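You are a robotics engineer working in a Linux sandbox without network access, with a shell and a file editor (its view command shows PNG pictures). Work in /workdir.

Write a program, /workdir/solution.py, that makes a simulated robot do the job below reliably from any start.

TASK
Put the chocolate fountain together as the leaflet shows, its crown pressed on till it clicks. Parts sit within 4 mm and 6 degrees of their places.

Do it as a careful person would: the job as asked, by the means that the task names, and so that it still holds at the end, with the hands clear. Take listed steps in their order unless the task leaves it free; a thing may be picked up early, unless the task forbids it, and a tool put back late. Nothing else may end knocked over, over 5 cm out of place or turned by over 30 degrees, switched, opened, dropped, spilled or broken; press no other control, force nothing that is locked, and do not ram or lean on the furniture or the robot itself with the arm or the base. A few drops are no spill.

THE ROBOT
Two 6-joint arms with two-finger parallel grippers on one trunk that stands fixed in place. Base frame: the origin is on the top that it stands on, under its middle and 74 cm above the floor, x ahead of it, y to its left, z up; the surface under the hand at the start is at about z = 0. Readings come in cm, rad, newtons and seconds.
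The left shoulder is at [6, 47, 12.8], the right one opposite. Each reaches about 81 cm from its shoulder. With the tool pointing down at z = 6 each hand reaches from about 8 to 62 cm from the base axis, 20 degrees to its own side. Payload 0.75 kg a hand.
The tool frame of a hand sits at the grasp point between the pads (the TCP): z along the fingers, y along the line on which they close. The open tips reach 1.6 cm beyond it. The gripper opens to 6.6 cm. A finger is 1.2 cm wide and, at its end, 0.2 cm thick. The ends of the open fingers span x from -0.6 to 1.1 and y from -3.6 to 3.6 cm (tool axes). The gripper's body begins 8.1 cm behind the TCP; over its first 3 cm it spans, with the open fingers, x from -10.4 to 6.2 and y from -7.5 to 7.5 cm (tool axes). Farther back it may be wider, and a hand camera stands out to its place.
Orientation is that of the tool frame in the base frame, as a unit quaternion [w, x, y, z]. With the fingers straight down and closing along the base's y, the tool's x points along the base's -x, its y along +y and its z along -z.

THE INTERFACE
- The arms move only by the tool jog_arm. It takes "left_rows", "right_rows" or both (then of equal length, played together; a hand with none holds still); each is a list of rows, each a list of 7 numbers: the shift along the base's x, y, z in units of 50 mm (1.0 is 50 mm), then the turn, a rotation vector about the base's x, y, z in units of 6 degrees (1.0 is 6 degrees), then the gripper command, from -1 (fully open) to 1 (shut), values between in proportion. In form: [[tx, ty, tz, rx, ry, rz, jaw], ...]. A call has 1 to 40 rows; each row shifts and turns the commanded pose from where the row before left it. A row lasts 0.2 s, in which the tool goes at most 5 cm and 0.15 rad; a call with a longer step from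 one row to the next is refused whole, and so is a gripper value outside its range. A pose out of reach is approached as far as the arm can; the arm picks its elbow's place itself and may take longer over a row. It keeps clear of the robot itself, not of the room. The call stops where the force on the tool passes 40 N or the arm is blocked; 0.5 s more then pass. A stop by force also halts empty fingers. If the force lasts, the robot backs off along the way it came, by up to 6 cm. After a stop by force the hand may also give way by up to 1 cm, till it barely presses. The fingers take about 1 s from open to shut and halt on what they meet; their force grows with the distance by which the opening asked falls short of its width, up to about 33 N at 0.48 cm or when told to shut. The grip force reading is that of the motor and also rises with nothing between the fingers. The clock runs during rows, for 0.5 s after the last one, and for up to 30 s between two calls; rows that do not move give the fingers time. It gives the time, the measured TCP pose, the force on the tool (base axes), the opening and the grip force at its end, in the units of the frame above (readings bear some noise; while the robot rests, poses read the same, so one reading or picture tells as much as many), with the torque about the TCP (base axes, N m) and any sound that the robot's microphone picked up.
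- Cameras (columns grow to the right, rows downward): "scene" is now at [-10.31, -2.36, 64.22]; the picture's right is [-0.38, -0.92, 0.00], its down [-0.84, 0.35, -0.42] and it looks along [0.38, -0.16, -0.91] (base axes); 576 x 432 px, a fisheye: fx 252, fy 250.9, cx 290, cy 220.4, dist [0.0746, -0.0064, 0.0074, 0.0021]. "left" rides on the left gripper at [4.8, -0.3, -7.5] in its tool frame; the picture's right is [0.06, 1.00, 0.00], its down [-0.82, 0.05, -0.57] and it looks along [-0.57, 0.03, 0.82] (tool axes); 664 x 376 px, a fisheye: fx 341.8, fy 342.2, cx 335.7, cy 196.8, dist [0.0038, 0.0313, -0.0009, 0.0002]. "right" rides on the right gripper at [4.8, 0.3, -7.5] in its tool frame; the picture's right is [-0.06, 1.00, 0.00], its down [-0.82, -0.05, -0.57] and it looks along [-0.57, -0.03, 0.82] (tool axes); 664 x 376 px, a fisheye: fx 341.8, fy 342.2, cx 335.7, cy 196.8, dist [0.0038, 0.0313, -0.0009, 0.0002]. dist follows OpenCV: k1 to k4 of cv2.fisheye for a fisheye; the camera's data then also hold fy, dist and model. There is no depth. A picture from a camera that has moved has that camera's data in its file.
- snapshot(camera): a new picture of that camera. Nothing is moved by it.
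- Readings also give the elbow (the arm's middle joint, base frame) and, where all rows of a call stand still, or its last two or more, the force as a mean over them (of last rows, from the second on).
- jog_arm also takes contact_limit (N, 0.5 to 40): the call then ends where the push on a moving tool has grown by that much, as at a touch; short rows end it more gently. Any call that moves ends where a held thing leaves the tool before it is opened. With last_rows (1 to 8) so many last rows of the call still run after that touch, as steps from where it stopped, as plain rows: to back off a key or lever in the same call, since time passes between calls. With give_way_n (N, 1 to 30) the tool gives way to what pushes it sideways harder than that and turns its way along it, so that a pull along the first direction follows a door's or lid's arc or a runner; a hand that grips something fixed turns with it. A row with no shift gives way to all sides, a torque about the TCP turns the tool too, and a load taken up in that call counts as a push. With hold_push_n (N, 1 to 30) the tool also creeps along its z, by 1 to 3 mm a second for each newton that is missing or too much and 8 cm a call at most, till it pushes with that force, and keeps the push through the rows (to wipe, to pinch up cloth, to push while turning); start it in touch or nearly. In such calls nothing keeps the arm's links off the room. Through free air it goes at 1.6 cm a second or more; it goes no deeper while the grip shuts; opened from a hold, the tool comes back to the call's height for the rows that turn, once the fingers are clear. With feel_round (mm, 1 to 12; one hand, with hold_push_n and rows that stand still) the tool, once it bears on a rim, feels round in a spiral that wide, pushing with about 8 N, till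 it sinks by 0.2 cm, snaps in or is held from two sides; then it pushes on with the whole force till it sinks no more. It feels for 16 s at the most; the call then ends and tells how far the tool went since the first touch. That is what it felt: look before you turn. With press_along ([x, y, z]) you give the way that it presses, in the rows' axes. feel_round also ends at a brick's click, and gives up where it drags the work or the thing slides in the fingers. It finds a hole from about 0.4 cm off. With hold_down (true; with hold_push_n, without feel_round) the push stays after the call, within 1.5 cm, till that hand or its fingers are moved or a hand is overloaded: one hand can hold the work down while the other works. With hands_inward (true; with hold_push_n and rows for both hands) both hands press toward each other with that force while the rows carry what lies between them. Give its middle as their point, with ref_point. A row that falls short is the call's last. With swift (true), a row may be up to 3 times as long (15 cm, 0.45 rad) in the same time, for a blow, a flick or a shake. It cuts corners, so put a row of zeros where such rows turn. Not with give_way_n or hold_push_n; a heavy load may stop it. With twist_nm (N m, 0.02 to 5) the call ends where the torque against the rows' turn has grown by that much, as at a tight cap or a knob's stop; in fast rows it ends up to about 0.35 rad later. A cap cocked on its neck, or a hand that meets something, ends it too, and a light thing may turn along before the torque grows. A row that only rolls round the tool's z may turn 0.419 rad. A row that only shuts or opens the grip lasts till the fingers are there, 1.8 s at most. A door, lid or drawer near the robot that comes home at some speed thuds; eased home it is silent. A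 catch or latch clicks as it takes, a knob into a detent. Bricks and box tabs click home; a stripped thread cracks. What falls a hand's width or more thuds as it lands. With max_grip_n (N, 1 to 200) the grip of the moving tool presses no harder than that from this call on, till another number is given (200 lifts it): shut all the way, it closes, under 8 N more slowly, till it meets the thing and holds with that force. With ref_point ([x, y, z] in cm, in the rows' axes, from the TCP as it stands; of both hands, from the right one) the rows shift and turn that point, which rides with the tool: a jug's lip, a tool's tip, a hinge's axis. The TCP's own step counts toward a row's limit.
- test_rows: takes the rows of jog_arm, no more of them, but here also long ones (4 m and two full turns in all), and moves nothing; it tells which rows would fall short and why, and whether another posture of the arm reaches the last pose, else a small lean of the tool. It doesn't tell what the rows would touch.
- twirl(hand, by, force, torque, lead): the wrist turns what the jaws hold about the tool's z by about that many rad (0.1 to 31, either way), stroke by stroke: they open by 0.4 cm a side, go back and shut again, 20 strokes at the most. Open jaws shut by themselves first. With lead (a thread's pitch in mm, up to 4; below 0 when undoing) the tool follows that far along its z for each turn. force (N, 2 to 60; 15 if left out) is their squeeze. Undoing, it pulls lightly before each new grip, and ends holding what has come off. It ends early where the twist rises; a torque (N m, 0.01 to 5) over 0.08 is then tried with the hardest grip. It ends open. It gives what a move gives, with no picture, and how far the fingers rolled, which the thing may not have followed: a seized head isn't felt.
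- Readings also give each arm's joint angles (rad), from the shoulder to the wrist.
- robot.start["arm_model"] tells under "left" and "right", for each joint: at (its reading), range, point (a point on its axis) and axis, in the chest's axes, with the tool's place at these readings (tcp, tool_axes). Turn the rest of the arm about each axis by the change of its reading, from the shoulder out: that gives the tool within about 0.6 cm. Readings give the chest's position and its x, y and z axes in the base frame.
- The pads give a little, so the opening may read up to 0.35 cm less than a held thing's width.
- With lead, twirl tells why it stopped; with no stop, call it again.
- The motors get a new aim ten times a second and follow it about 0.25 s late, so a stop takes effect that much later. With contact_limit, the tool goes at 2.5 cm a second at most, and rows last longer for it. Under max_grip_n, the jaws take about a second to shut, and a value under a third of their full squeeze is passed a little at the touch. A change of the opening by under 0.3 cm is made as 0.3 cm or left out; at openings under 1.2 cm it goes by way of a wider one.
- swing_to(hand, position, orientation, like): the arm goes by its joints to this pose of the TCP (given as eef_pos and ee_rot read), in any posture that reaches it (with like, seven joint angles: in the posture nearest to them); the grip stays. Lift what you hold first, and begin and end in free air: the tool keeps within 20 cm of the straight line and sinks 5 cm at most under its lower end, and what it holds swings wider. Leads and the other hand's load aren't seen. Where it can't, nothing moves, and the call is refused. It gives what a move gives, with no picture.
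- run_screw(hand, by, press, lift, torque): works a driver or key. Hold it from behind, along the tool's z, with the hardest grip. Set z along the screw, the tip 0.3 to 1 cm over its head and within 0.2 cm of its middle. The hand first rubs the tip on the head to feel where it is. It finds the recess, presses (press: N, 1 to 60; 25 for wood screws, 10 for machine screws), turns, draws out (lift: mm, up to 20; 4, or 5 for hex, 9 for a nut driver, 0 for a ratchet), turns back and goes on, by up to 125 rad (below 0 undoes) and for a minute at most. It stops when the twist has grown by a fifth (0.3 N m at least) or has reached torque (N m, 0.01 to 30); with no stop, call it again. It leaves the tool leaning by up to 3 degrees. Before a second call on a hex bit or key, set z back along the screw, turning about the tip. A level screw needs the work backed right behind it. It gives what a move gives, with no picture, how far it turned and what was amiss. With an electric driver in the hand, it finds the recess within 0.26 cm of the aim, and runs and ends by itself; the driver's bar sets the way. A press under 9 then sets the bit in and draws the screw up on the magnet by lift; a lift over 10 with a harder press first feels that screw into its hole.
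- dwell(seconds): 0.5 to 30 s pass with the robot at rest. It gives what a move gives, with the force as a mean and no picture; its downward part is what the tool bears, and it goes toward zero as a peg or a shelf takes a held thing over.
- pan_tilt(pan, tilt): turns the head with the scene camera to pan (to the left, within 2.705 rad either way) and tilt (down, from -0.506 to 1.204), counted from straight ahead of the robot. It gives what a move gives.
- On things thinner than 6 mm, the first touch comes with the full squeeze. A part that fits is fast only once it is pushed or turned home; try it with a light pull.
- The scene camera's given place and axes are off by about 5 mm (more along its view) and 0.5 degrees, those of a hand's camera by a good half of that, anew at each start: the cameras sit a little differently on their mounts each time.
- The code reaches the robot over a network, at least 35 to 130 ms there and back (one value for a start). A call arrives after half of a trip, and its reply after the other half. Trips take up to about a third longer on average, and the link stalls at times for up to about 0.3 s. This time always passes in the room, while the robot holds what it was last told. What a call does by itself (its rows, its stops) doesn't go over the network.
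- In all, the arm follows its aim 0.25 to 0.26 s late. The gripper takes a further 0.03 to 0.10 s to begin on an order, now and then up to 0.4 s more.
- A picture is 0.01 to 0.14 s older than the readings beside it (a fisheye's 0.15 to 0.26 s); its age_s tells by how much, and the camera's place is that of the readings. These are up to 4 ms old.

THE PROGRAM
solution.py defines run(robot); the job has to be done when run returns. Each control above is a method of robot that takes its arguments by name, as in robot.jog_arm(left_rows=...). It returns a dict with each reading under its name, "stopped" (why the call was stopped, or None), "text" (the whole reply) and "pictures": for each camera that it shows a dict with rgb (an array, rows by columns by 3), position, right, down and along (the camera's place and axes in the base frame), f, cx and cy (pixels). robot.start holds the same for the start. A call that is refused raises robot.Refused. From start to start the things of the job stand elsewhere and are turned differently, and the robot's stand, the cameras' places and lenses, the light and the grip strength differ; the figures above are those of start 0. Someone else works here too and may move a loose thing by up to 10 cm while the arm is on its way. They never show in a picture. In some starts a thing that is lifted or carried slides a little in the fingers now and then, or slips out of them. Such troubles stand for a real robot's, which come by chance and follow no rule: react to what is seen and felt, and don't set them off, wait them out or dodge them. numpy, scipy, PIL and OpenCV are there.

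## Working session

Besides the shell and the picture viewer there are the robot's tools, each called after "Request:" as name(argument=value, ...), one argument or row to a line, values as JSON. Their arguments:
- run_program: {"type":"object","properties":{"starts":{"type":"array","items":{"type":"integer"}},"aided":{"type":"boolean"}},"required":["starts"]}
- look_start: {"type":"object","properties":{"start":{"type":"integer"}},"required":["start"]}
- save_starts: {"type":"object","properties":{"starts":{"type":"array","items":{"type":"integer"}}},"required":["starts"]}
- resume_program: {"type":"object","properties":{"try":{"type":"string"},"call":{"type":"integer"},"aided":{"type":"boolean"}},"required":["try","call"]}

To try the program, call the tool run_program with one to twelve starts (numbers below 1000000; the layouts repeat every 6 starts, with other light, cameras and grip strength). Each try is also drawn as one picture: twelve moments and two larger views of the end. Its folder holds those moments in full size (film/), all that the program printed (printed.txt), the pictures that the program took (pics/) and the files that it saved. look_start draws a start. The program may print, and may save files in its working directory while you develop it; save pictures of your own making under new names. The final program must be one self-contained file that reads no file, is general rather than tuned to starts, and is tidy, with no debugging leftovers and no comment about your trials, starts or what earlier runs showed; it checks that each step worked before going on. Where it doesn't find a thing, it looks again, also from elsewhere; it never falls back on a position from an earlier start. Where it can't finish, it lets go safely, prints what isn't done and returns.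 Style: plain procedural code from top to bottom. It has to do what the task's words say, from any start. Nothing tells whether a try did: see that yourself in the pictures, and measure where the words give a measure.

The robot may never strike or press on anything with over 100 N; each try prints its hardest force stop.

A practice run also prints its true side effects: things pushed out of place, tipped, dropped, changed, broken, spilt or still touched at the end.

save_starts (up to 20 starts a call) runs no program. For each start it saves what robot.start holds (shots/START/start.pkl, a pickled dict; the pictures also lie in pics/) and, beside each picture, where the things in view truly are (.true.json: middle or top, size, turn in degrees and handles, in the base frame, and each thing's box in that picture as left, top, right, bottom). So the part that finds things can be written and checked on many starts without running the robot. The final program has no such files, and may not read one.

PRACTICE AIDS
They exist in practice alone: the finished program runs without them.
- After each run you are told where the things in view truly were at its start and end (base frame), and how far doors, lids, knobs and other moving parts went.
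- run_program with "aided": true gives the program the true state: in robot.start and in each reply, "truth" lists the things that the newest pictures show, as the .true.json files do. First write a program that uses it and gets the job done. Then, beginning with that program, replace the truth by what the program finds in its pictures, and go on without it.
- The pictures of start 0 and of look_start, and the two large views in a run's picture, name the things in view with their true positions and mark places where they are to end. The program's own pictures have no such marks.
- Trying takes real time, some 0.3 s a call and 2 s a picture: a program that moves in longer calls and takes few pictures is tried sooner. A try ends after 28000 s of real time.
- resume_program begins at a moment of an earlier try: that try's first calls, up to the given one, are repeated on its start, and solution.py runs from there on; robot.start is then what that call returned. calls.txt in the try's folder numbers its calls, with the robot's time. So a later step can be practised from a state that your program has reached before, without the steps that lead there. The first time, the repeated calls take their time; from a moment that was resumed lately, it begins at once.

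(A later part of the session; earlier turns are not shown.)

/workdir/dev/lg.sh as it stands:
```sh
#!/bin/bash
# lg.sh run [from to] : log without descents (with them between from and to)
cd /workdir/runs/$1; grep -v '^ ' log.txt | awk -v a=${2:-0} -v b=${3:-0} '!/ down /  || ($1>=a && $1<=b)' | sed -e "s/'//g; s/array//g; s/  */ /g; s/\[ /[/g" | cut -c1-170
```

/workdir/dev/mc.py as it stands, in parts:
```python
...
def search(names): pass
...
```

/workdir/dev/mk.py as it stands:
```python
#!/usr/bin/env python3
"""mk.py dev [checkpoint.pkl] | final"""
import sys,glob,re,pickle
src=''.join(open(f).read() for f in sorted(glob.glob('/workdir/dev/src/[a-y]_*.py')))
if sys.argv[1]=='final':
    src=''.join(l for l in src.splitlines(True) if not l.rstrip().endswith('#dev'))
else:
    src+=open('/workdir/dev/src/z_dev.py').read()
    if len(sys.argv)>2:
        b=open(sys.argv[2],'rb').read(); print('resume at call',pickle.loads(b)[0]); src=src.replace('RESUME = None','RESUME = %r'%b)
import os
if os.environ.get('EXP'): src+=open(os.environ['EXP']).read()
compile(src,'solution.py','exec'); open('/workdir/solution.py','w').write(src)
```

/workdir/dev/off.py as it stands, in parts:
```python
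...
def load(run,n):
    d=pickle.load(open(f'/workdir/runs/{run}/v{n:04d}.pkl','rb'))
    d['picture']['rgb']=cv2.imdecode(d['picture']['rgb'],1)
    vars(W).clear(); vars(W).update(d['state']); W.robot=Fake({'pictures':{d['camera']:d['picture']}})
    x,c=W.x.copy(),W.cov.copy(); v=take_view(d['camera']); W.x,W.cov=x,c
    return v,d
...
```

```bash
cd /workdir/dev; python3 - <<'E'
import pickle,re,numpy as np,collections
R=pickle.load(open('/tmp/mc.pkl','rb'))
c=collections.Counter()
for seed,err,P,L in R:
    cur='prep'
    for l in L:
        if l.startswith('=='): cur=l[3:]; continue
        m=re.search(r'lean (\d+) room (\S+) slack (\S+) keys (\d+) top (\d+) way room (\S+) margin (\S+) failed (\d+)',l)
        lean,rm,sl,k,top,wr,mg,fl=map(float,m.groups())
        if wr<0.2 or mg==0 or rm<0.7 or top>42: print(seed,cur,l[:140]); 
E
```

```text
0 auger go left [20.09  2.6  45.04] heading 256 lean 55 room 5.0 slack 0.29 keys 2 top 45 way room 1.9 margin 1.2 failed 0
1 auger go left [18.23  2.34 45.04] heading 248 lean 55 room 5.8 slack 0.31 keys 2 top 45 way room 1.8 margin 1.2 failed 0
2 auger go left [13.99  4.55 45.04] heading 240 lean 55 room 4.9 slack 0.24 keys 2 top 45 way room 1.9 margin 1.2 failed 0
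3 auger go left [16.23 -0.4  45.04] heading 248 lean 55 room 4.1 slack 0.26 keys 2 top 45 way room 1.8 margin 1.2 failed 0
4 auger go left [17.94  0.23 45.04] heading 240 lean 55 room 4.9 slack 0.25 keys 2 top 45 way room 2.0 margin 1.2 failed 0
4 medium tier go right [  0.22 -11.75  11.38] heading 160 lean 47 room 0.4 slack -0.01 keys 5 top 24 way room 3.3 margin 0 failed 0
5 auger go left [16.51  0.44 45.04] heading 240 lean 55 room 4.9 slack 0.22 keys 2 top 45 way room 1.9 margin 1.2 failed 0
6 auger go left [15.31  5.36 45.04] heading 248 lean 55 room 4.1 slack 0.24 keys 2 top 45 way room 1.8 margin 1.2 failed 0
7 auger go left [13.85  4.53 45.04] heading 240 lean 55 room 4.9 slack 0.23 keys 2 top 45 way room 1.9 margin 1.2 failed 0
8 auger go left [15.98  0.79 45.04] heading 248 lean 55 room 4.1 slack 0.24 keys 2 top 45 way room 2.0 margin 1.2 failed 0
9 auger go left [20.92  2.58 45.04] heading 248 lean 55 room 5.8 slack 0.31 keys 4 top 45 way room 2.1 margin 1.2 failed 0
10 auger go left [21.21  1.87 45.04] heading 256 lean 55 room 5.0 slack 0.29 keys 2 top 45 way room 2.1 margin 1.2 failed 0
11 auger go left [16.36  1.49 45.04] heading 248 lean 55 room 4.1 slack 0.21 keys 5 top 45 way room 2.3 margin 1.2 failed 0
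12 auger go left [18.98  2.21 45.04] heading 248 lean 55 room 4.1 slack 0.29 keys 4 top 45 way room 2.2 margin 1.2 failed 0
13 auger go left [15.06  0.75 45.04] heading 240 lean 55 room 4.9 slack 0.23 keys 4 top 45 way room 2.1 margin 1.2 failed 0
14 auger go left [14.3   0.97 45.04] heading 248 lean 55 room 4.1 slack 0.17 keys 2 top 45 way room 2.1 margin 1.2 failed 0
15 auger go left [20.38  2.56 45.04] heading 248 lean 55 room 5.8 slack 0.33 keys 2 top 45 way room 2.0 margin 1.2 failed 0
16 auger go left [18.64  2.13 45.04] heading 240 lean 55 room 4.9 slack 0.31 keys 2 top 45 way room 2.0 margin 1.2 failed 0
17 auger go left [13.93  0.96 45.04] heading 248 lean 55 room 4.1 slack 0.10 keys 2 top 45 way room 1.8 margin 1.2 failed 0
18 auger go left [17.21  3.85 45.04] heading 240 lean 55 room 4.9 slack 0.30 keys 4 top 45 way room 2.1 margin 1.2 failed 0
19 auger go left [16.44  2.4  45.04] heading 240 lean 55 room 4.9 slack 0.26 keys 4 top 45 way room 2.0 margin 1.2 failed 0
20 auger go left [22.1   1.33 45.04] heading 248 lean 55 room 5.8 slack 0.36 keys 4 top 45 way room 2.0 margin 1.2 failed 0
21 auger go left [15.26  3.4  45.04] heading 240 lean 55 room 4.9 slack 0.28 keys 2 top 45 way room 1.8 margin 1.2 failed 0
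22 auger go left [19.8   5.57 45.04] heading 256 lean 55 room 5.0 slack 0.33 keys 4 top 45 way room 1.9 margin 1.2 failed 0
23 auger go left [17.97  4.06 45.04] heading 248 lean 55 room 5.8 slack 0.34 keys 4 top 45 way room 2.2 margin 1.2 failed 0
24 auger go left [19.83  4.18 45.04] heading 256 lean 55 room 5.0 slack 0.33 keys 4 top 45 way room 2.1 margin 1.2 failed 0
24 medium tier go right [ -0.14 -13.54  11.31] heading 152 lean 53 room 0.6 slack 0.02 keys 2 top 24 way room 3.3 margin 1.2 failed 0
25 auger go left [14.54  2.01 45.04] heading 240 lean 55 room 4.9 slack 0.24 keys 4 top 45 way room 2.1 margin 1.2 failed 0
26 auger go left [14.37  3.31 45.04] heading 240 lean 55 room 4.9 slack 0.19 keys 4 top 45 way room 2.1 margin 1.2 failed 0
27 auger go left [15.38  5.58 45.04] heading 248 lean 55 room 5.8 slack 0.30 keys 4 top 45 way room 1.8 margin 1.2 failed 0
28 auger go left [15.36  0.11 45.04] heading 240 lean 55 room 4.9 slack 0.20 keys 2 top 45 way room 2.1 margin 1.2 failed 0
28 medium tier go right [ -0.03 -13.2   11.38] heading 152 lean 47 room 0.5 slack -0.01 keys 5 top 24 way room 3.6 margin 0 failed 0
29 auger go left [17.78 -0.11 45.04] heading 240 lean 55 room 5.8 slack 0.29 keys 2 top 45 way room 1.8 margin 1.2 failed 0
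30 auger go left [19.22  1.84 45.04] heading 248 lean 55 room 4.1 slack 0.30 keys 2 top 45 way room 1.9 margin 1.2 failed 0
31 auger go left [19.46  1.38 45.04] heading 248 lean 55 room 5.8 slack 0.30 keys 5 top 45 way room 2.3 margin 1.2 failed 0
32 auger go left [14.13  5.14 45.04] heading 248 lean 55 room 4.1 slack 0.23 keys 4 top 45 way room 2.1 margin 1.2 failed 0
33 auger go left [13.99  3.45 45.04] heading 240 lean 55 room 5.8 slack 0.23 keys 4 top 45 way room 1.8 margin 1.2 failed 0
34 auger go left [13.77  4.82 45.04] heading 248 lean 55 room 4.1 slack 0.19 keys 2 top 45 way room 2.1 margin 1.2 failed 0
35 auger go left [19.35  4.96 45.04] heading 256 lean 55 room 5.0 slack 0.32 keys 4 top 45 way room 1.8 margin 1.2 failed 0
36 auger go left [15.5   2.46 45.04] heading 240 lean 55 room 5.8 slack 0.25 keys 4 top 45 way room 1.8 margin 1.2 failed 0
37 auger go left [19.64  3.59 45.04] heading 256 lean 55 room 5.0 slack 0.32 keys 5 top 45 way room 2.3 margin 1.2 failed 0
38 auger go left [19.82  2.05 45.04] heading 248 lean 55 room 5.8 slack 0.34 keys 4 top 45 way room 2.0 margin 1.2 failed 0
39 auger go left [18.58  1.87 45.04] heading 240 lean 55 room 4.9 slack 0.32 keys 2 top 45 way room 1.9 margin 1.2 failed 0
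40 auger go left [22.    0.45 45.04] heading 248 lean 55 room 5.8 slack 0.32 keys 4 top 45 way room 2.1 margin 1.2 failed 0
41 auger go left [17.25  3.03 45.04] heading 240 lean 55 room 5.8 slack 0.28 keys 2 top 45 way room 1.9 margin 1.2 failed 0
42 auger go left [19.54  0.43 45.04] heading 248 lean 55 room 5.8 slack 0.29 keys 2 top 45 way room 1.9 margin 1.2 failed 0
43 auger go left [18.11  1.37 45.04] heading 240 lean 55 room 4.9 slack 0.28 keys 4 top 45 way room 2.0 margin 1.2 failed 0
44 auger go left [14.93  3.77 45.04] heading 240 lean 55 room 5.8 slack 0.27 keys 4 top 45 way room 2.2 margin 1.2 failed 0
45 auger go left [14.22 -0.12 45.04] heading 240 lean 55 room 4.9 slack 0.20 keys 4 top 45 way room 2.1 margin 1.2 failed 0
45 medium tier go right [  0.7  -13.37  11.31] heading 144 lean 53 room 0.4 slack 0.04 keys 4 top 24 way room 2.8 margin 1.2 failed 0
46 auger go left [21.44  0.05 45.04] heading 248 lean 55 room 5.8 slack 0.31 keys 2 top 45 way room 1.9 margin 1.2 failed 0
47 auger go left [19.96  4.14 45.04] heading 256 lean 55 room 5.0 slack 0.29 keys 4 top 45 way room 2.1 margin 1.2 failed 0
48 auger go left [18.07  1.5  45.04] heading 240 lean 55 room 4.9 slack 0.31 keys 2 top 45 way room 1.8 margin 1.2 failed 0
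49 auger go left [20.12  4.99 45.04] heading 248 lean 55 room 5.8 slack 0.36 keys 2 top 45 way room 1.8 margin 1.2 failed 0
50 auger go left [16.63  4.71 45.04] heading 248 lean 55 room 4.1 slack 0.27 keys 2 top 45 way room 1.8 margin 1.2 failed 0
51 auger go left [16.91  1.08 45.04] heading 248 lean 55 room 4.1 slack 0.23 keys 2 top 45 way room 2.0 margin 1.2 failed 0
52 auger go left [20.49  4.36 45.04] heading 256 lean 55 room 5.0 slack 0.35 keys 4 top 45 way room 2.1 margin 1.2 failed 0
53 auger go left [13.91  3.86 45.04] heading 240 lean 55 room 4.9 slack 0.26 keys 2 top 45 way room 1.9 margin 1.2 failed 0
54 auger go left [13.88  3.71 45.04] heading 248 lean 55 room 4.1 slack 0.19 keys 2 top 45 way room 1.9 margin 1.2 failed 0
55 auger go left [14.27  1.11 45.04] heading 240 lean 55 room 4.9 slack 0.20 keys 4 top 45 way room 2.1 margin 1.2 failed 0
56 auger go left [18.36  5.42 45.04] heading 248 lean 55 room 4.1 slack 0.31 keys 4 top 45 way room 1.9 margin 1.2 failed 0
57 auger go left [19.28  3.75 45.04] heading 248 lean 55 room 5.8 slack 0.36 keys 2 top 45 way room 1.8 margin 1.2 failed 0
58 auger go left [16.13  2.15 45.04] heading 240 lean 55 room 5.8 slack 0.27 keys 4 top 45 way room 2.2 margin 1.2 failed 0
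59 auger go left [14.02  0.33 45.04] heading 240 lean 55 room 4.9 slack 0.18 keys 2 top 45 way room 1.8 margin 1.2 failed 0
60 auger go left [14.83  0.16 45.04] heading 240 lean 55 room 4.9 slack 0.21 keys 5 top 45 way room 2.3 margin 1.2 failed 0
61 auger go left [14.01  5.17 45.04] heading 240 lean 55 room 5.8 slack 0.24 keys 2 top 45 way room 1.8 margin 1.2 failed 0
62 auger go left [19.71  0.96 45.04] heading 248 lean 55 room 4.1 slack 0.30 keys 4 top 45 way room 1.9 margin 1.2 failed 0
63 auger go left [17.07  1.84 45.04] heading 240 lean 55 room 5.8 slack 0.30 keys 2 top 45 way room 1.9 margin 1.2 failed 0
64 auger go left [18.38  1.66 45.04] heading 240 lean 55 room 4.9 slack 0.32 keys 2 top 45 way room 2.0 margin 1.2 failed 0
65 auger go left [14.14  2.7  45.04] heading 248 lean 55 room 4.1 slack 0.21 keys 5 top 45 way room 2.3 margin 1.2 failed 0
66 auger go left [20.99  3.17 45.04] heading 248 lean 55 room 5.8 slack 0.37 keys 2 top 45 way room 1.8 margin 1.2 failed 0
67 auger go left [15.1   3.52 45.04] heading 248 lean 55 room 4.1 slack 0.22 keys 2 top 45 way room 2.0 margin 1.2 failed 0
68 auger go left [17.85  4.68 45.04] heading 248 lean 55 room 5.8 slack 0.33 keys 5 top 45 way room 2.3 margin 1.2 failed 0
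69 auger go left [20.93  2.72 45.04] heading 248 lean 55 room 5.8 slack 0.36 keys 2 top 45 way room 1.8 margin 1.2 failed 0
70 auger go left [17.71  2.63 45.04] heading 240 lean 55 room 4.9 slack 0.30 keys 4 top 45 way room 2.1 margin 1.2 failed 0
71 auger go left [21.81  4.91 45.04] heading 248 lean 55 room 5.8 slack 0.44 keys 5 top 45 way room 2.3 margin 1.2 failed 0
72 auger go left [20.22  2.73 45.04] heading 256 lean 55 room 5.0 slack 0.29 keys 4 top 45 way room 2.1 margin 1.2 failed 0
73 auger go left [18.2   0.43 45.04] heading 240 lean 55 room 5.8 slack 0.28 keys 4 top 45 way room 1.8 margin 1.2 failed 0
74 auger go left [18.78  2.5  45.04] heading 248 lean 55 room 5.8 slack 0.29 keys 2 top 45 way room 2.0 margin 1.2 failed 0
75 auger go left [15.63  0.47 45.04] heading 240 lean 55 room 4.9 slack 0.24 keys 2 top 45 way room 2.2 margin 1.2 failed 0
76 auger go left [15.17  0.3  45.04] heading 248 lean 55 room 4.1 slack 0.14 keys 2 top 45 way room 1.9 margin 1.2 failed 0
77 auger go left [20.44  4.66 45.04] heading 256 lean 55 room 5.0 slack 0.34 keys 5 top 45 way room 2.3 margin 1.2 failed 0
78 auger go left [14.13 -0.29 45.04] heading 248 lean 55 room 4.1 slack 0.13 keys 2 top 45 way room 2.0 margin 1.2 failed 0
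78 medium tier go right [  0.62 -13.12  11.31] heading 144 lean 53 room 0.3 slack -0.00 keys 5 top 24 way room 2.5 margin 0 failed 0
79 auger go left [21.68  4.12 45.04] heading 256 lean 55 room 5.0 slack 0.35 keys 2 top 45 way room 1.8 margin 1.2 failed 0
80 auger go left [17.56  3.5  45.04] heading 248 lean 55 room 5.8 slack 0.29 keys 4 top 45 way room 2.2 margin 1.2 failed 0
81 auger go left [19.99  2.65 45.04] heading 248 lean 55 room 5.8 slack 0.35 keys 2 top 45 way room 2.0 margin 1.2 failed 0
82 auger go left [14.81  1.06 45.04] heading 240 lean 55 room 4.9 slack 0.24 keys 5 top 45 way room 2.3 margin 1.2 failed 0
83 auger go left [16.51 -0.18 45.04] heading 240 lean 55 room 4.9 slack 0.25 keys 2 top 45 way room 1.8 margin 1.2 failed 0
84 auger go left [17.5   4.33 45.04] heading 248 lean 55 room 4.1 slack 0.29 keys 2 top 45 way room 2.1 margin 1.2 failed 0
85 column go left [25.17 15.17 21.99] heading 176 lean 50 room 0.3 slack 0.03 keys 4 top 22 way room 3.7 margin 1.2 failed 1
85 auger go left [21.17  1.62 45.04] heading 248 lean 55 room 5.8 slack 0.35 keys 4 top 45 way room 1.8 margin 1.2 failed 0
86 auger go left [19.05  0.6  45.04] heading 240 lean 55 room 5.8 slack 0.28 keys 4 top 45 way room 1.9 margin 1.2 failed 0
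87 column go left [15.68  5.51 28.11] heading 240 lean 58 room 4.5 slack 0.33 keys 5 top 48 way room 1.0 margin 1.2 failed 0
87 auger go left [15.68  5.5  45.04] heading 240 lean 55 room 4.9 slack 0.31 keys 4 top 45 way room 1.9 margin 1.2 failed 0
88 auger go left [15.57  3.77 45.04] heading 240 lean 55 room 4.9 slack 0.27 keys 5 top 45 way room 2.3 margin 1.2 failed 0
89 auger go left [18.3   1.22 45.04] heading 240 lean 55 room 5.8 slack 0.32 keys 5 top 45 way room 2.3 margin 1.2 failed 0
90 auger go left [16.98  3.64 45.04] heading 240 lean 55 room 4.9 slack 0.28 keys 2 top 45 way room 1.9 margin 1.2 failed 0
91 auger go left [17.1   2.07 45.04] heading 240 lean 55 room 5.8 slack 0.28 keys 2 top 45 way room 1.8 margin 1.2 failed 0
92 auger go left [13.88  3.27 45.04] heading 240 lean 55 room 4.9 slack 0.23 keys 4 top 45 way room 1.9 margin 1.2 failed 0
93 auger go left [14.83  4.03 45.04] heading 248 lean 55 room 4.1 slack 0.21 keys 2 top 45 way room 1.8 margin 1.2 failed 0
94 auger go left [18.18  0.52 45.04] heading 240 lean 55 room 5.8 slack 0.28 keys 2 top 45 way room 1.8 margin 1.2 failed 0
95 column go left [28.4  19.98 21.99] heading 232 lean 50 room 0.3 slack 0.62 keys 5 top 22 way room 4.2 margin 1.2 failed 3
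95 auger go left [16.09  0.04 45.04] heading 248 lean 55 room 4.1 slack 0.21 keys 2 top 45 way room 2.0 margin 1.2 failed 0
96 auger go left [19.94  3.99 45.04] heading 248 lean 55 room 5.8 slack 0.34 keys 2 top 45 way room 1.8 margin 1.2 failed 0
97 auger go left [22.21  0.33 45.04] heading 248 lean 55 room 5.8 slack 0.31 keys 2 top 45 way room 2.0 margin 1.2 failed 0
98 auger go left [19.21  1.89 45.04] heading 248 lean 55 room 4.1 slack 0.28 keys 2 top 45 way room 2.0 margin 1.2 failed 0
99 auger go left [21.35  0.46 45.04] heading 248 lean 55 room 5.8 slack 0.31 keys 5 top 45 way room 2.3 margin 1.2 failed 0
```

```bash
cd /workdir/dev; ./mk.py dev; cat sm.sh; df -h /workdir | tail -1
```

```text
#!/bin/bash
for d in /workdir/runs/$1_start*; do r=$(basename $d); echo "== $r"; ./lg.sh $r | grep -E "TROUBLE|caught|MISSING|!! jog_arm [^N]|Traceback|press (2|3)" | cut -c1-150; done
/dev/vda        252G  4.4G   77G   6% /
```

Request:
run_program(
  starts=[34,35,36,37,38,39,40,41,42,43,44,45],
  aided=true,
)

```text
start 34: the program ran to its end; ended at 550 s after 517 calls; force stops 0; side effects: none; picture: runs/039_start34/film.png
truly, at the start (base frame, cm): fountain base middle [17.9, 2.8, 4.7], turned -83.0 degrees; fountain basin middle [9.1, 23.3, 1.7], turned -92.0 degrees; fountain column middle [28.1, 16.6, 8.3], turned -94.0 degrees; auger middle [31.9, 27.5, 9.8], turned -68.0 degrees; large tier middle [22.9, -33.0, 2.3], turned -117.0 degrees; medium tier middle [-0.5, -14.4, 2.1], turned -90.0 degrees; small tier middle [5.7, -32.2, 1.9], turned -56.0 degrees; fountain crown middle [10.0, -17.4, 1.4], turned -71.0 degrees; auger holder middle [31.9, 27.5, 1.4], turned -68.0 degrees; leaflet middle [46.2, -28.4, 13.3], turned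 -91.0 degrees
truly, at the end (base frame, cm): fountain base middle [17.9, 2.8, 4.7], turned -83.0 degrees; fountain basin middle [17.8, 2.8, 8.7], turned -108.0 degrees; fountain column middle [17.8, 2.9, 15.7], turned -37.0 degrees; auger middle [17.9, 2.8, 16.2], turned -54.0 degrees; large tier middle [17.8, 2.8, 13.1], turned -110.0 degrees; medium tier middle [17.8, 2.9, 17.1], turned -132.0 degrees; small tier middle [17.8, 2.9, 20.7], turned -162.0 degrees; fountain crown middle [17.8, 2.9, 24.3], turned -103.0 degrees; leaflet middle [46.2, -28.4, 13.3], turned -91.0 degrees; auger holder middle [31.4, 27.6, 1.4], turned -69.0 degrees; taper candle middle [19.9, -84.0, 7.0], turned -90.0 degrees
The fountain is put together, and its crown has clicked.

start 35: the program ran to its end; ended at 465 s after 462 calls; force stops 0; side effects: none; picture: runs/039_start35/film.png
truly, at the start (base frame, cm): fountain base middle [19.9, 0.7, 4.7], turned -81.0 degrees; fountain basin middle [7.0, 22.5, 1.7], turned -84.0 degrees; fountain column middle [23.0, 14.2, 8.3], turned -85.0 degrees; auger middle [34.1, 25.4, 9.8], turned -81.0 degrees; large tier middle [23.3, -30.1, 2.3], turned -76.0 degrees; medium tier middle [-0.3, -12.5, 2.1], turned -81.0 degrees; small tier middle [2.7, -26.0, 1.9], turned -81.0 degrees; fountain crown middle [26.5, -14.9, 1.4], turned -91.0 degrees; auger holder middle [34.1, 25.4, 1.4], turned -81.0 degrees; leaflet middle [49.5, -21.4, 13.3], turned -107.0 degrees
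truly, at the end (base frame, cm): fountain base middle [19.9, 0.7, 4.7], turned -81.0 degrees; fountain basin middle [19.8, 0.8, 8.7], turned -67.0 degrees; fountain column middle [19.8, 0.8, 15.7], turned -93.0 degrees; auger middle [19.9, 0.7, 16.2], turned -66.0 degrees; large tier middle [19.8, 0.9, 13.1], turned -74.0 degrees; medium tier middle [19.8, 0.8, 17.1], turned -120.0 degrees; small tier middle [19.8, 0.9, 20.7], turned -137.0 degrees; fountain crown middle [19.8, 0.8, 24.3], turned -82.0 degrees; auger holder middle [33.7, 25.6, 1.4], turned -81.0 degrees; leaflet middle [49.5, -21.4, 13.3], turned -107.0 degrees; taper candle middle [19.9, -84.0, 7.0], turned -90.0 degrees
The fountain is put together, and its crown has clicked.

start 36: the program ran to its end; ended at 485 s after 485 calls; force stops 0; side effects: none; picture: runs/039_start36/film.png
truly, at the start (base frame, cm): fountain base middle [18.3, 1.1, 4.7], turned -94.0 degrees; fountain basin middle [4.6, 24.9, 1.7], turned -102.0 degrees; fountain column middle [35.3, 12.1, 8.3], turned -75.0 degrees; auger middle [32.6, 29.9, 9.8], turned -92.0 degrees; large tier middle [24.4, -31.0, 2.3], turned -91.0 degrees; medium tier middle [10.0, -16.1, 2.1], turned -85.0 degrees; small tier middle [7.8, -32.5, 1.9], turned -119.0 degrees; fountain crown middle [23.1, -18.1, 1.4], turned -88.0 degrees; auger holder middle [32.6, 29.9, 1.4], turned -92.0 degrees; leaflet middle [45.3, -17.4, 13.3], turned -96.0 degrees
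truly, at the end (base frame, cm): fountain base middle [18.3, 1.1, 4.7], turned -94.0 degrees; fountain basin middle [18.4, 1.1, 8.7], turned -70.0 degrees; fountain column middle [18.4, 1.2, 15.7], turned -49.0 degrees; auger middle [18.3, 1.1, 16.2], turned -74.0 degrees; large tier middle [18.4, 1.2, 13.1], turned -69.0 degrees; medium tier middle [18.4, 1.1, 17.1], turned -102.0 degrees; small tier middle [18.4, 1.1, 20.7], turned 135.0 degrees; fountain crown middle [18.4, 1.2, 24.3], turned -80.0 degrees; auger holder middle [32.5, 29.9, 1.4], turned -92.0 degrees; taper candle middle [19.9, -84.0, 7.0], turned -90.0 degrees; taper candle middle [14.1, -84.0, 7.0], turned -90.0 degrees
column: the column is not where it should be
The fountain is put together, and its crown has clicked.

start 37: the program ran to its end; ended at 481 s after 484 calls; force stops 0; side effects: none; picture: runs/039_start37/film.png
truly, at the start (base frame, cm): fountain base middle [16.6, 3.5, 4.7], turned -78.0 degrees; fountain basin middle [6.6, 25.0, 1.7], turned -89.0 degrees; fountain column middle [30.8, 14.2, 8.3], turned -115.0 degrees; auger middle [32.2, 25.7, 9.8], turned -73.0 degrees; large tier middle [20.6, -33.8, 2.3], turned -75.0 degrees; medium tier middle [0.4, -18.4, 2.1], turned -94.0 degrees; small tier middle [1.9, -31.4, 1.9], turned -95.0 degrees; fountain crown middle [17.1, -17.0, 1.4], turned -57.0 degrees; auger holder middle [32.2, 25.7, 1.4], turned -73.0 degrees; leaflet middle [50.5, -18.6, 13.3], turned -105.0 degrees
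truly, at the end (base frame, cm): fountain base middle [16.6, 3.5, 4.7], turned -78.0 degrees; fountain basin middle [16.7, 3.5, 8.7], turned -49.0 degrees; fountain column middle [16.7, 3.5, 15.7], turned -66.0 degrees; auger middle [16.6, 3.4, 16.2], turned -65.0 degrees; large tier middle [16.7, 3.5, 13.1], turned -97.0 degrees; medium tier middle [16.7, 3.5, 17.1], turned -125.0 degrees; small tier middle [16.7, 3.5, 20.7], turned 177.0 degrees; fountain crown middle [16.7, 3.5, 24.3], turned -90.0 degrees; auger holder middle [31.6, 25.9, 1.4], turned -73.0 degrees; taper candle middle [19.9, -84.0, 7.0], turned -90.0 degrees
column: the column is not where it should be
column: the column is not where it should be
The fountain is put together, and its crown has clicked.

start 38: the program ran to its end; ended at 472 s after 450 calls; force stops 0; side effects: none; picture: runs/039_start38/film.png
truly, at the start (base frame, cm): fountain base middle [14.9, 3.6, 4.7], turned -94.0 degrees; fountain basin middle [7.4, 26.1, 1.7], turned -74.0 degrees; fountain column middle [25.2, 20.0, 8.3], turned -78.0 degrees; auger middle [25.0, 29.9, 9.8], turned -94.0 degrees; large tier middle [19.0, -31.3, 2.3], turned -92.0 degrees; medium tier middle [-0.4, -15.1, 2.1], turned -84.0 degrees; small tier middle [1.3, -28.4, 1.9], turned -108.0 degrees; fountain crown middle [13.3, -14.9, 1.4], turned -110.0 degrees; leaflet middle [44.1, -19.5, 13.3], turned -97.0 degrees; auger holder middle [25.0, 29.9, 1.4], turned -94.0 degrees
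truly, at the end (base frame, cm): fountain base middle [14.9, 3.6, 4.7], turned -94.0 degrees; fountain basin middle [14.9, 3.7, 8.7], turned -2.0 degrees; fountain column middle [14.9, 3.7, 15.7], turned -21.0 degrees; auger middle [14.9, 3.6, 16.2], turned -65.0 degrees; large tier middle [14.9, 3.7, 13.1], turned 165.0 degrees; medium tier middle [14.9, 3.8, 17.1], turned -107.0 degrees; small tier middle [14.9, 3.8, 20.7], turned -171.0 degrees; fountain crown middle [14.9, 3.7, 24.3], turned -140.0 degrees; auger holder middle [24.7, 30.0, 1.4], turned -94.0 degrees; leaflet middle [44.1, -19.5, 13.3], turned -97.0 degrees; taper candle middle [19.9, -84.0, 7.0], turned -90.0 degrees
The fountain is put together, and its crown has clicked.

start 39: the program ran to its end; ended at 491 s after 463 calls; force stops 0; side effects: none; picture: runs/039_start39/film.png
truly, at the start (base frame, cm): fountain base middle [16.2, 1.2, 4.7], turned -104.0 degrees; fountain basin middle [3.6, 23.4, 1.7], turned -95.0 degrees; fountain column middle [19.7, 20.5, 8.3], turned -56.0 degrees; auger middle [30.4, 17.7, 9.8], turned -80.0 degrees; large tier middle [18.8, -28.3, 2.3], turned -93.0 degrees; medium tier middle [1.7, -16.5, 2.1], turned -99.0 degrees; small tier middle [1.9, -30.2, 1.9], turned -82.0 degrees; fountain crown middle [12.4, -14.5, 1.4], turned -90.0 degrees; leaflet middle [47.6, -19.3, 13.3], turned -105.0 degrees; auger holder middle [30.4, 17.7, 1.4], turned -80.0 degrees
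truly, at the end (base frame, cm): fountain base middle [16.2, 1.2, 4.7], turned -104.0 degrees; fountain basin middle [16.3, 1.3, 8.7], turned -72.0 degrees; fountain column middle [16.2, 1.3, 15.7], turned -71.0 degrees; auger middle [16.3, 1.2, 16.2], turned -76.0 degrees; large tier middle [16.2, 1.4, 13.1], turned -93.0 degrees; medium tier middle [16.2, 1.4, 17.1], turned -141.0 degrees; small tier middle [16.2, 1.3, 20.7], turned 179.0 degrees; fountain crown middle [16.2, 1.3, 24.3], turned -92.0 degrees; taper candle middle [19.9, -84.0, 7.0], turned -90.0 degrees
crown: the crown is not where it should be
The fountain is put together, and its crown has clicked.

start 40: the program ran to its end; ended at 461 s after 457 calls; force stops 0; side effects: none; picture: runs/039_start40/film.png
truly, at the start (base frame, cm): fountain base middle [17.9, 2.8, 4.7], turned -83.0 degrees; fountain basin middle [9.1, 23.3, 1.7], turned -92.0 degrees; fountain column middle [28.1, 16.6, 8.3], turned -94.0 degrees; auger middle [31.9, 27.5, 9.8], turned -68.0 degrees; large tier middle [22.9, -33.0, 2.3], turned -117.0 degrees; medium tier middle [-0.5, -14.4, 2.1], turned -90.0 degrees; small tier middle [5.7, -32.2, 1.9], turned -56.0 degrees; fountain crown middle [10.0, -17.4, 1.4], turned -71.0 degrees; leaflet middle [46.2, -28.4, 13.3], turned -91.0 degrees; auger holder middle [31.9, 27.5, 1.4], turned -68.0 degrees
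truly, at the end (base frame, cm): fountain base middle [17.9, 2.8, 4.7], turned -83.0 degrees; fountain basin middle [17.9, 2.8, 8.7], turned -37.0 degrees; fountain column middle [17.8, 2.9, 15.7], turned -36.0 degrees; auger middle [17.9, 2.8, 16.2], turned -69.0 degrees; large tier middle [17.8, 2.9, 13.1], turned -114.0 degrees; medium tier middle [17.8, 3.0, 17.1], turned -132.0 degrees; small tier middle [17.8, 3.0, 20.7], turned -161.0 degrees; fountain crown middle [17.8, 2.9, 24.3], turned -104.0 degrees; leaflet middle [46.2, -28.4, 13.3], turned -91.0 degrees; auger holder middle [31.5, 27.6, 1.4], turned -69.0 degrees; taper candle middle [19.9, -84.0, 7.0], turned -90.0 degrees; taper candle middle [14.1, -84.0, 7.0], turned -90.0 degrees
The fountain is put together, and its crown has clicked.

start 41: the program ran to its end; ended at 445 s after 447 calls; force stops 0; side effects: none; picture: runs/039_start41/film.png
truly, at the start (base frame, cm): fountain base middle [19.9, 0.7, 4.7], turned -81.0 degrees; fountain basin middle [7.0, 22.5, 1.7], turned -84.0 degrees; fountain column middle [23.0, 14.2, 8.3], turned -85.0 degrees; auger middle [34.1, 25.4, 9.8], turned -81.0 degrees; large tier middle [23.3, -30.1, 2.3], turned -76.0 degrees; medium tier middle [-0.3, -12.5, 2.1], turned -81.0 degrees; small tier middle [2.7, -26.0, 1.9], turned -81.0 degrees; fountain crown middle [26.5, -14.9, 1.4], turned -91.0 degrees; leaflet middle [49.5, -21.4, 13.3], turned -107.0 degrees; auger holder middle [34.1, 25.4, 1.4], turned -81.0 degrees
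truly, at the end (base frame, cm): fountain base middle [19.9, 0.7, 4.7], turned -81.0 degrees; fountain basin middle [19.9, 0.8, 8.7], turned -68.0 degrees; fountain column middle [19.9, 0.8, 15.7], turned -93.0 degrees; auger middle [19.9, 0.7, 16.2], turned -70.0 degrees; large tier middle [19.9, 0.8, 13.1], turned -74.0 degrees; medium tier middle [19.8, 0.9, 17.1], turned -120.0 degrees; small tier middle [19.9, 0.9, 20.7], turned -136.0 degrees; fountain crown middle [19.9, 0.8, 24.3], turned -82.0 degrees; auger holder middle [33.8, 25.5, 1.4], turned -81.0 degrees; leaflet middle [49.5, -21.4, 13.3], turned -107.0 degrees; taper candle middle [19.9, -84.0, 7.0], turned -90.0 degrees
The fountain is put together, and its crown has clicked.

start 42: the program ran to its end; ended at 492 s after 510 calls; force stops 0; side effects: none; picture: runs/039_start42/film.png
truly, at the start (base frame, cm): fountain base middle [18.3, 1.1, 4.7], turned -94.0 degrees; fountain basin middle [4.6, 24.9, 1.7], turned -102.0 degrees; fountain column middle [35.3, 12.1, 8.3], turned -75.0 degrees; auger middle [32.6, 29.9, 9.8], turned -91.0 degrees; large tier middle [24.4, -31.0, 2.3], turned -91.0 degrees; medium tier middle [10.0, -16.1, 2.1], turned -85.0 degrees; small tier middle [7.8, -32.5, 1.9], turned -119.0 degrees; fountain crown middle [23.1, -18.0, 1.4], turned -88.0 degrees; auger holder middle [32.6, 29.9, 1.4], turned -92.0 degrees; leaflet middle [45.3, -17.4, 13.3], turned -96.0 degrees
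truly, at the end (base frame, cm): fountain base middle [18.3, 1.1, 4.7], turned -94.0 degrees; fountain basin middle [18.4, 1.1, 8.7], turned -69.0 degrees; fountain column middle [18.4, 1.2, 15.7], turned -49.0 degrees; auger middle [18.3, 1.2, 16.2], turned -52.0 degrees; large tier middle [18.3, 1.2, 13.1], turned -88.0 degrees; medium tier middle [18.4, 1.2, 17.1], turned -98.0 degrees; small tier middle [18.3, 1.2, 20.7], turned 132.0 degrees; fountain crown middle [18.4, 1.2, 24.3], turned -79.0 degrees; auger holder middle [32.1, 30.0, 1.4], turned -92.0 degrees; taper candle middle [19.9, -84.0, 7.0], turned -90.0 degrees; taper candle middle [14.1, -84.0, 7.0], turned -90.0 degrees
The fountain is put together, and its crown has clicked.

start 43: the program ran to its end; ended at 445 s after 448 calls; force stops 0; side effects: none; picture: runs/039_start43/film.png
truly, at the start (base frame, cm): fountain base middle [16.6, 3.5, 4.7], turned -78.0 degrees; fountain basin middle [6.6, 25.0, 1.7], turned -89.0 degrees; fountain column middle [30.8, 14.2, 8.3], turned -115.0 degrees; auger middle [32.2, 25.7, 9.8], turned -73.0 degrees; large tier middle [20.6, -33.8, 2.3], turned -75.0 degrees; medium tier middle [0.4, -18.4, 2.1], turned -94.0 degrees; small tier middle [1.9, -31.4, 1.9], turned -95.0 degrees; fountain crown middle [17.1, -17.0, 1.4], turned -57.0 degrees; auger holder middle [32.2, 25.7, 1.4], turned -73.0 degrees; leaflet middle [50.5, -18.6, 13.3], turned -105.0 degrees
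truly, at the end (base frame, cm): fountain base middle [16.6, 3.5, 4.7], turned -78.0 degrees; fountain basin middle [16.6, 3.5, 8.7], turned -40.0 degrees; fountain column middle [16.6, 3.5, 15.7], turned -57.0 degrees; auger middle [16.6, 3.5, 16.2], turned -46.0 degrees; large tier middle [16.6, 3.6, 13.1], turned -91.0 degrees; medium tier middle [16.5, 3.6, 17.1], turned -125.0 degrees; small tier middle [16.6, 3.6, 20.7], turned 169.0 degrees; fountain crown middle [16.6, 3.5, 24.3], turned -92.0 degrees; auger holder middle [31.8, 25.9, 1.4], turned -73.0 degrees; taper candle middle [19.9, -84.0, 7.0], turned -90.0 degrees
The fountain is put together, and its crown has clicked.

start 44: the program ran to its end; ended at 472 s after 442 calls; force stops 0; side effects: none; picture: runs/039_start44/film.png
truly, at the start (base frame, cm): fountain base middle [14.9, 3.6, 4.7], turned -94.0 degrees; fountain basin middle [7.4, 26.1, 1.7], turned -74.0 degrees; fountain column middle [25.2, 20.0, 8.3], turned -78.0 degrees; auger middle [25.0, 29.9, 9.8], turned -94.0 degrees; large tier middle [19.0, -31.3, 2.3], turned -92.0 degrees; medium tier middle [-0.4, -15.1, 2.1], turned -84.0 degrees; small tier middle [1.3, -28.4, 1.9], turned -108.0 degrees; fountain crown middle [13.3, -14.9, 1.4], turned -110.0 degrees; leaflet middle [44.0, -19.6, 13.3], turned -97.0 degrees; auger holder middle [25.0, 29.9, 1.4], turned -94.0 degrees
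truly, at the end (base frame, cm): fountain base middle [14.9, 3.6, 4.7], turned -94.0 degrees; fountain basin middle [14.9, 3.6, 8.7], turned -73.0 degrees; fountain column middle [14.9, 3.7, 15.7], turned -23.0 degrees; auger middle [14.9, 3.6, 16.2], turned -74.0 degrees; large tier middle [14.9, 3.7, 13.1], turned 175.0 degrees; medium tier middle [14.9, 3.7, 17.1], turned -106.0 degrees; small tier middle [14.8, 3.7, 20.7], turned -171.0 degrees; fountain crown middle [14.9, 3.7, 24.3], turned -141.0 degrees; auger holder middle [24.6, 29.9, 1.4], turned -94.0 degrees; leaflet middle [44.0, -19.6, 13.3], turned -97.0 degrees; taper candle middle [19.9, -84.0, 7.0], turned -90.0 degrees
The fountain is put together, and its crown has clicked.

start 45: the program ran to its end; ended at 439 s after 431 calls; force stops 0; side effects: none; picture: runs/039_start45/film.png
truly, at the start (base frame, cm): fountain base middle [16.2, 1.2, 4.7], turned -104.0 degrees; fountain basin middle [3.5, 23.4, 1.7], turned -95.0 degrees; fountain column middle [19.7, 20.5, 8.3], turned -56.0 degrees; auger middle [30.4, 17.7, 9.8], turned -80.0 degrees; large tier middle [18.8, -28.3, 2.3], turned -93.0 degrees; medium tier middle [1.7, -16.5, 2.1], turned -99.0 degrees; small tier middle [1.9, -30.2, 1.9], turned -82.0 degrees; fountain crown middle [12.5, -14.5, 1.4], turned -90.0 degrees; leaflet middle [47.6, -19.3, 13.3], turned -105.0 degrees; auger holder middle [30.4, 17.7, 1.4], turned -80.0 degrees
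truly, at the end (base frame, cm): fountain base middle [16.2, 1.2, 4.7], turned -104.0 degrees; fountain basin middle [16.2, 1.3, 8.7], turned -72.0 degrees; fountain column middle [16.3, 1.3, 15.7], turned -62.0 degrees; auger middle [16.2, 1.2, 16.2], turned -69.0 degrees; large tier middle [16.3, 1.3, 13.1], turned -92.0 degrees; medium tier middle [16.3, 1.3, 17.1], turned -140.0 degrees; small tier middle [16.2, 1.3, 20.7], turned -172.0 degrees; fountain crown middle [16.3, 1.3, 24.3], turned -97.0 degrees; taper candle middle [19.9, -84.0, 7.0], turned -90.0 degrees; taper candle middle [14.1, -84.0, 7.0], turned -90.0 degrees
The fountain is put together, and its crown has clicked.
```

```bash
cd /workdir/dev; ./sm.sh 039; python3 gates.py 039 | tail -20
```

```text
== 039_start34
375 caught 16.22
396 caught 14.16
411 caught 14.6
429 caught 14.67
445 caught 14.67
== 039_start35
== 039_start36
4 look scene [] colum d=[0.2 0.4 0.02] tilt 0.0/0 MISSING [column]
92 look right [basin, mediu, small] colum d=[-31.52 -37.78 0.02] tilt 0.0/0 MISSING [column]
93 look right [basin, mediu, small] colum d=[-31.52 -37.78 0.02] tilt 0.0/0 MISSING [column]
94 look right [basin, mediu, small] colum d=[-31.51 -37.78 0.02] tilt 0.0/0 MISSING [column]
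94 TROUBLE the column is not where it should be
100 look scene [] colum d=[-31.55 -37.6 0.02] tilt 0.0/0 MISSING [column]
102 look scene [] colum d=[-0.05 0.15 0.02] tilt 0.0/0 MISSING [column]
102 look scene [] colum d=[-31.55 -37.1 0.02] tilt 0.0/0 MISSING [column]
== 039_start37
4 look scene [] colum d=[0.7 0.05 0.02] tilt 0.0/0 MISSING [column]
30 look left [base, large, mediu, small, crown] colum d=[-20.77 -27.18 0.02] tilt 0.0/0 MISSING [column]
82 look right [basin, mediu, crown] colum d=[-20.72 -27.15 0.02] tilt 0.0/0 MISSING [column]
83 look right [basin, mediu, crown] colum d=[-20.72 -27.15 0.02] tilt 0.0/0 MISSING [column]
84 look right [basin, mediu, crown] colum d=[-20.72 -27.15 0.02] tilt 0.0/0 MISSING [column]
84 TROUBLE the column is not where it should be
94 look right [basin, mediu, crown] colum d=[-20.47 -26.96 0.02] tilt 0.0/0 MISSING [column]
95 look right [basin, mediu, crown] colum d=[-20.47 -26.95 0.02] tilt 0.0/0 MISSING [column]
96 look right [basin, mediu, crown] colum d=[-20.47 -26.95 0.02] tilt 0.0/0 MISSING [column]
96 TROUBLE the column is not where it should be
104 look scene [] colum d=[-0.05 -0.2 0.02] tilt 0.0/0 MISSING [column]
417 caught 14.38
== 039_start38
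== 039_start39
405 look right [] crown d=[6.26 -3.09 -0.06] tilt 0.1/0 MISSING [crown]
406 look right [] crown d=[6.26 -3.09 -0.06] tilt 0.1/0 MISSING [crown]
407 look right [] crown d=[6.26 -3.09 -0.06] tilt 0.1/0 MISSING [crown]
407 TROUBLE the crown is not where it should be
== 039_start40
== 039_start41
== 039_start42
4 look scene [] colum d=[-0.05 0.15 0.02] tilt 0.0/0 MISSING [column]
4 look scene [] colum d=[-31.55 -37.35 0.02] tilt 0.0/0 MISSING [column]
77 caught 9.38
== 039_start43
130 caught 2.24
== 039_start44
== 039_start45
basin 13 steps 4.2 overshoot mean 0.05 p90 0.16  miss at hover 0.065 at gate mean 0.085 p90 0.167
    caught 039_start42 [5.   0.18 0.07 0.29]
column 12 steps 4.8 overshoot mean 0.20 p90 0.32  miss at hover 0.120 at gate mean 0.135 p90 0.305
    caught 039_start43 [7.   0.12 0.08 0.21]
auger 22 steps 4.5 overshoot mean 0.10 p90 0.31  miss at hover 0.071 at gate mean 0.119 p90 0.199
large 23 steps 4.2 overshoot mean 0.06 p90 0.25  miss at hover 0.055 at gate mean 0.082 p90 0.152
medium 32 steps 4.8 overshoot mean 0.15 p90 0.43  miss at hover 0.093 at gate mean 0.106 p90 0.179
small 15 steps 5.6 overshoot mean 0.10 p90 0.26  miss at hover 0.088 at gate mean 0.102 p90 0.172
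    caught 039_start34 [4.   0.32 0.2  0.21]
    caught 039_start34 [4.   0.06 0.06 0.11]
    caught 039_start34 [6.   0.17 0.1  0.18]
    caught 039_start34 [5.   0.02 0.02 0.06]
    caught 039_start37 [15.    0.12  0.27  0.16]
crown 17 steps 4.5 overshoot mean 0.06 p90 0.27  miss at hover 0.074 at gate mean 0.093 p90 0.154
```

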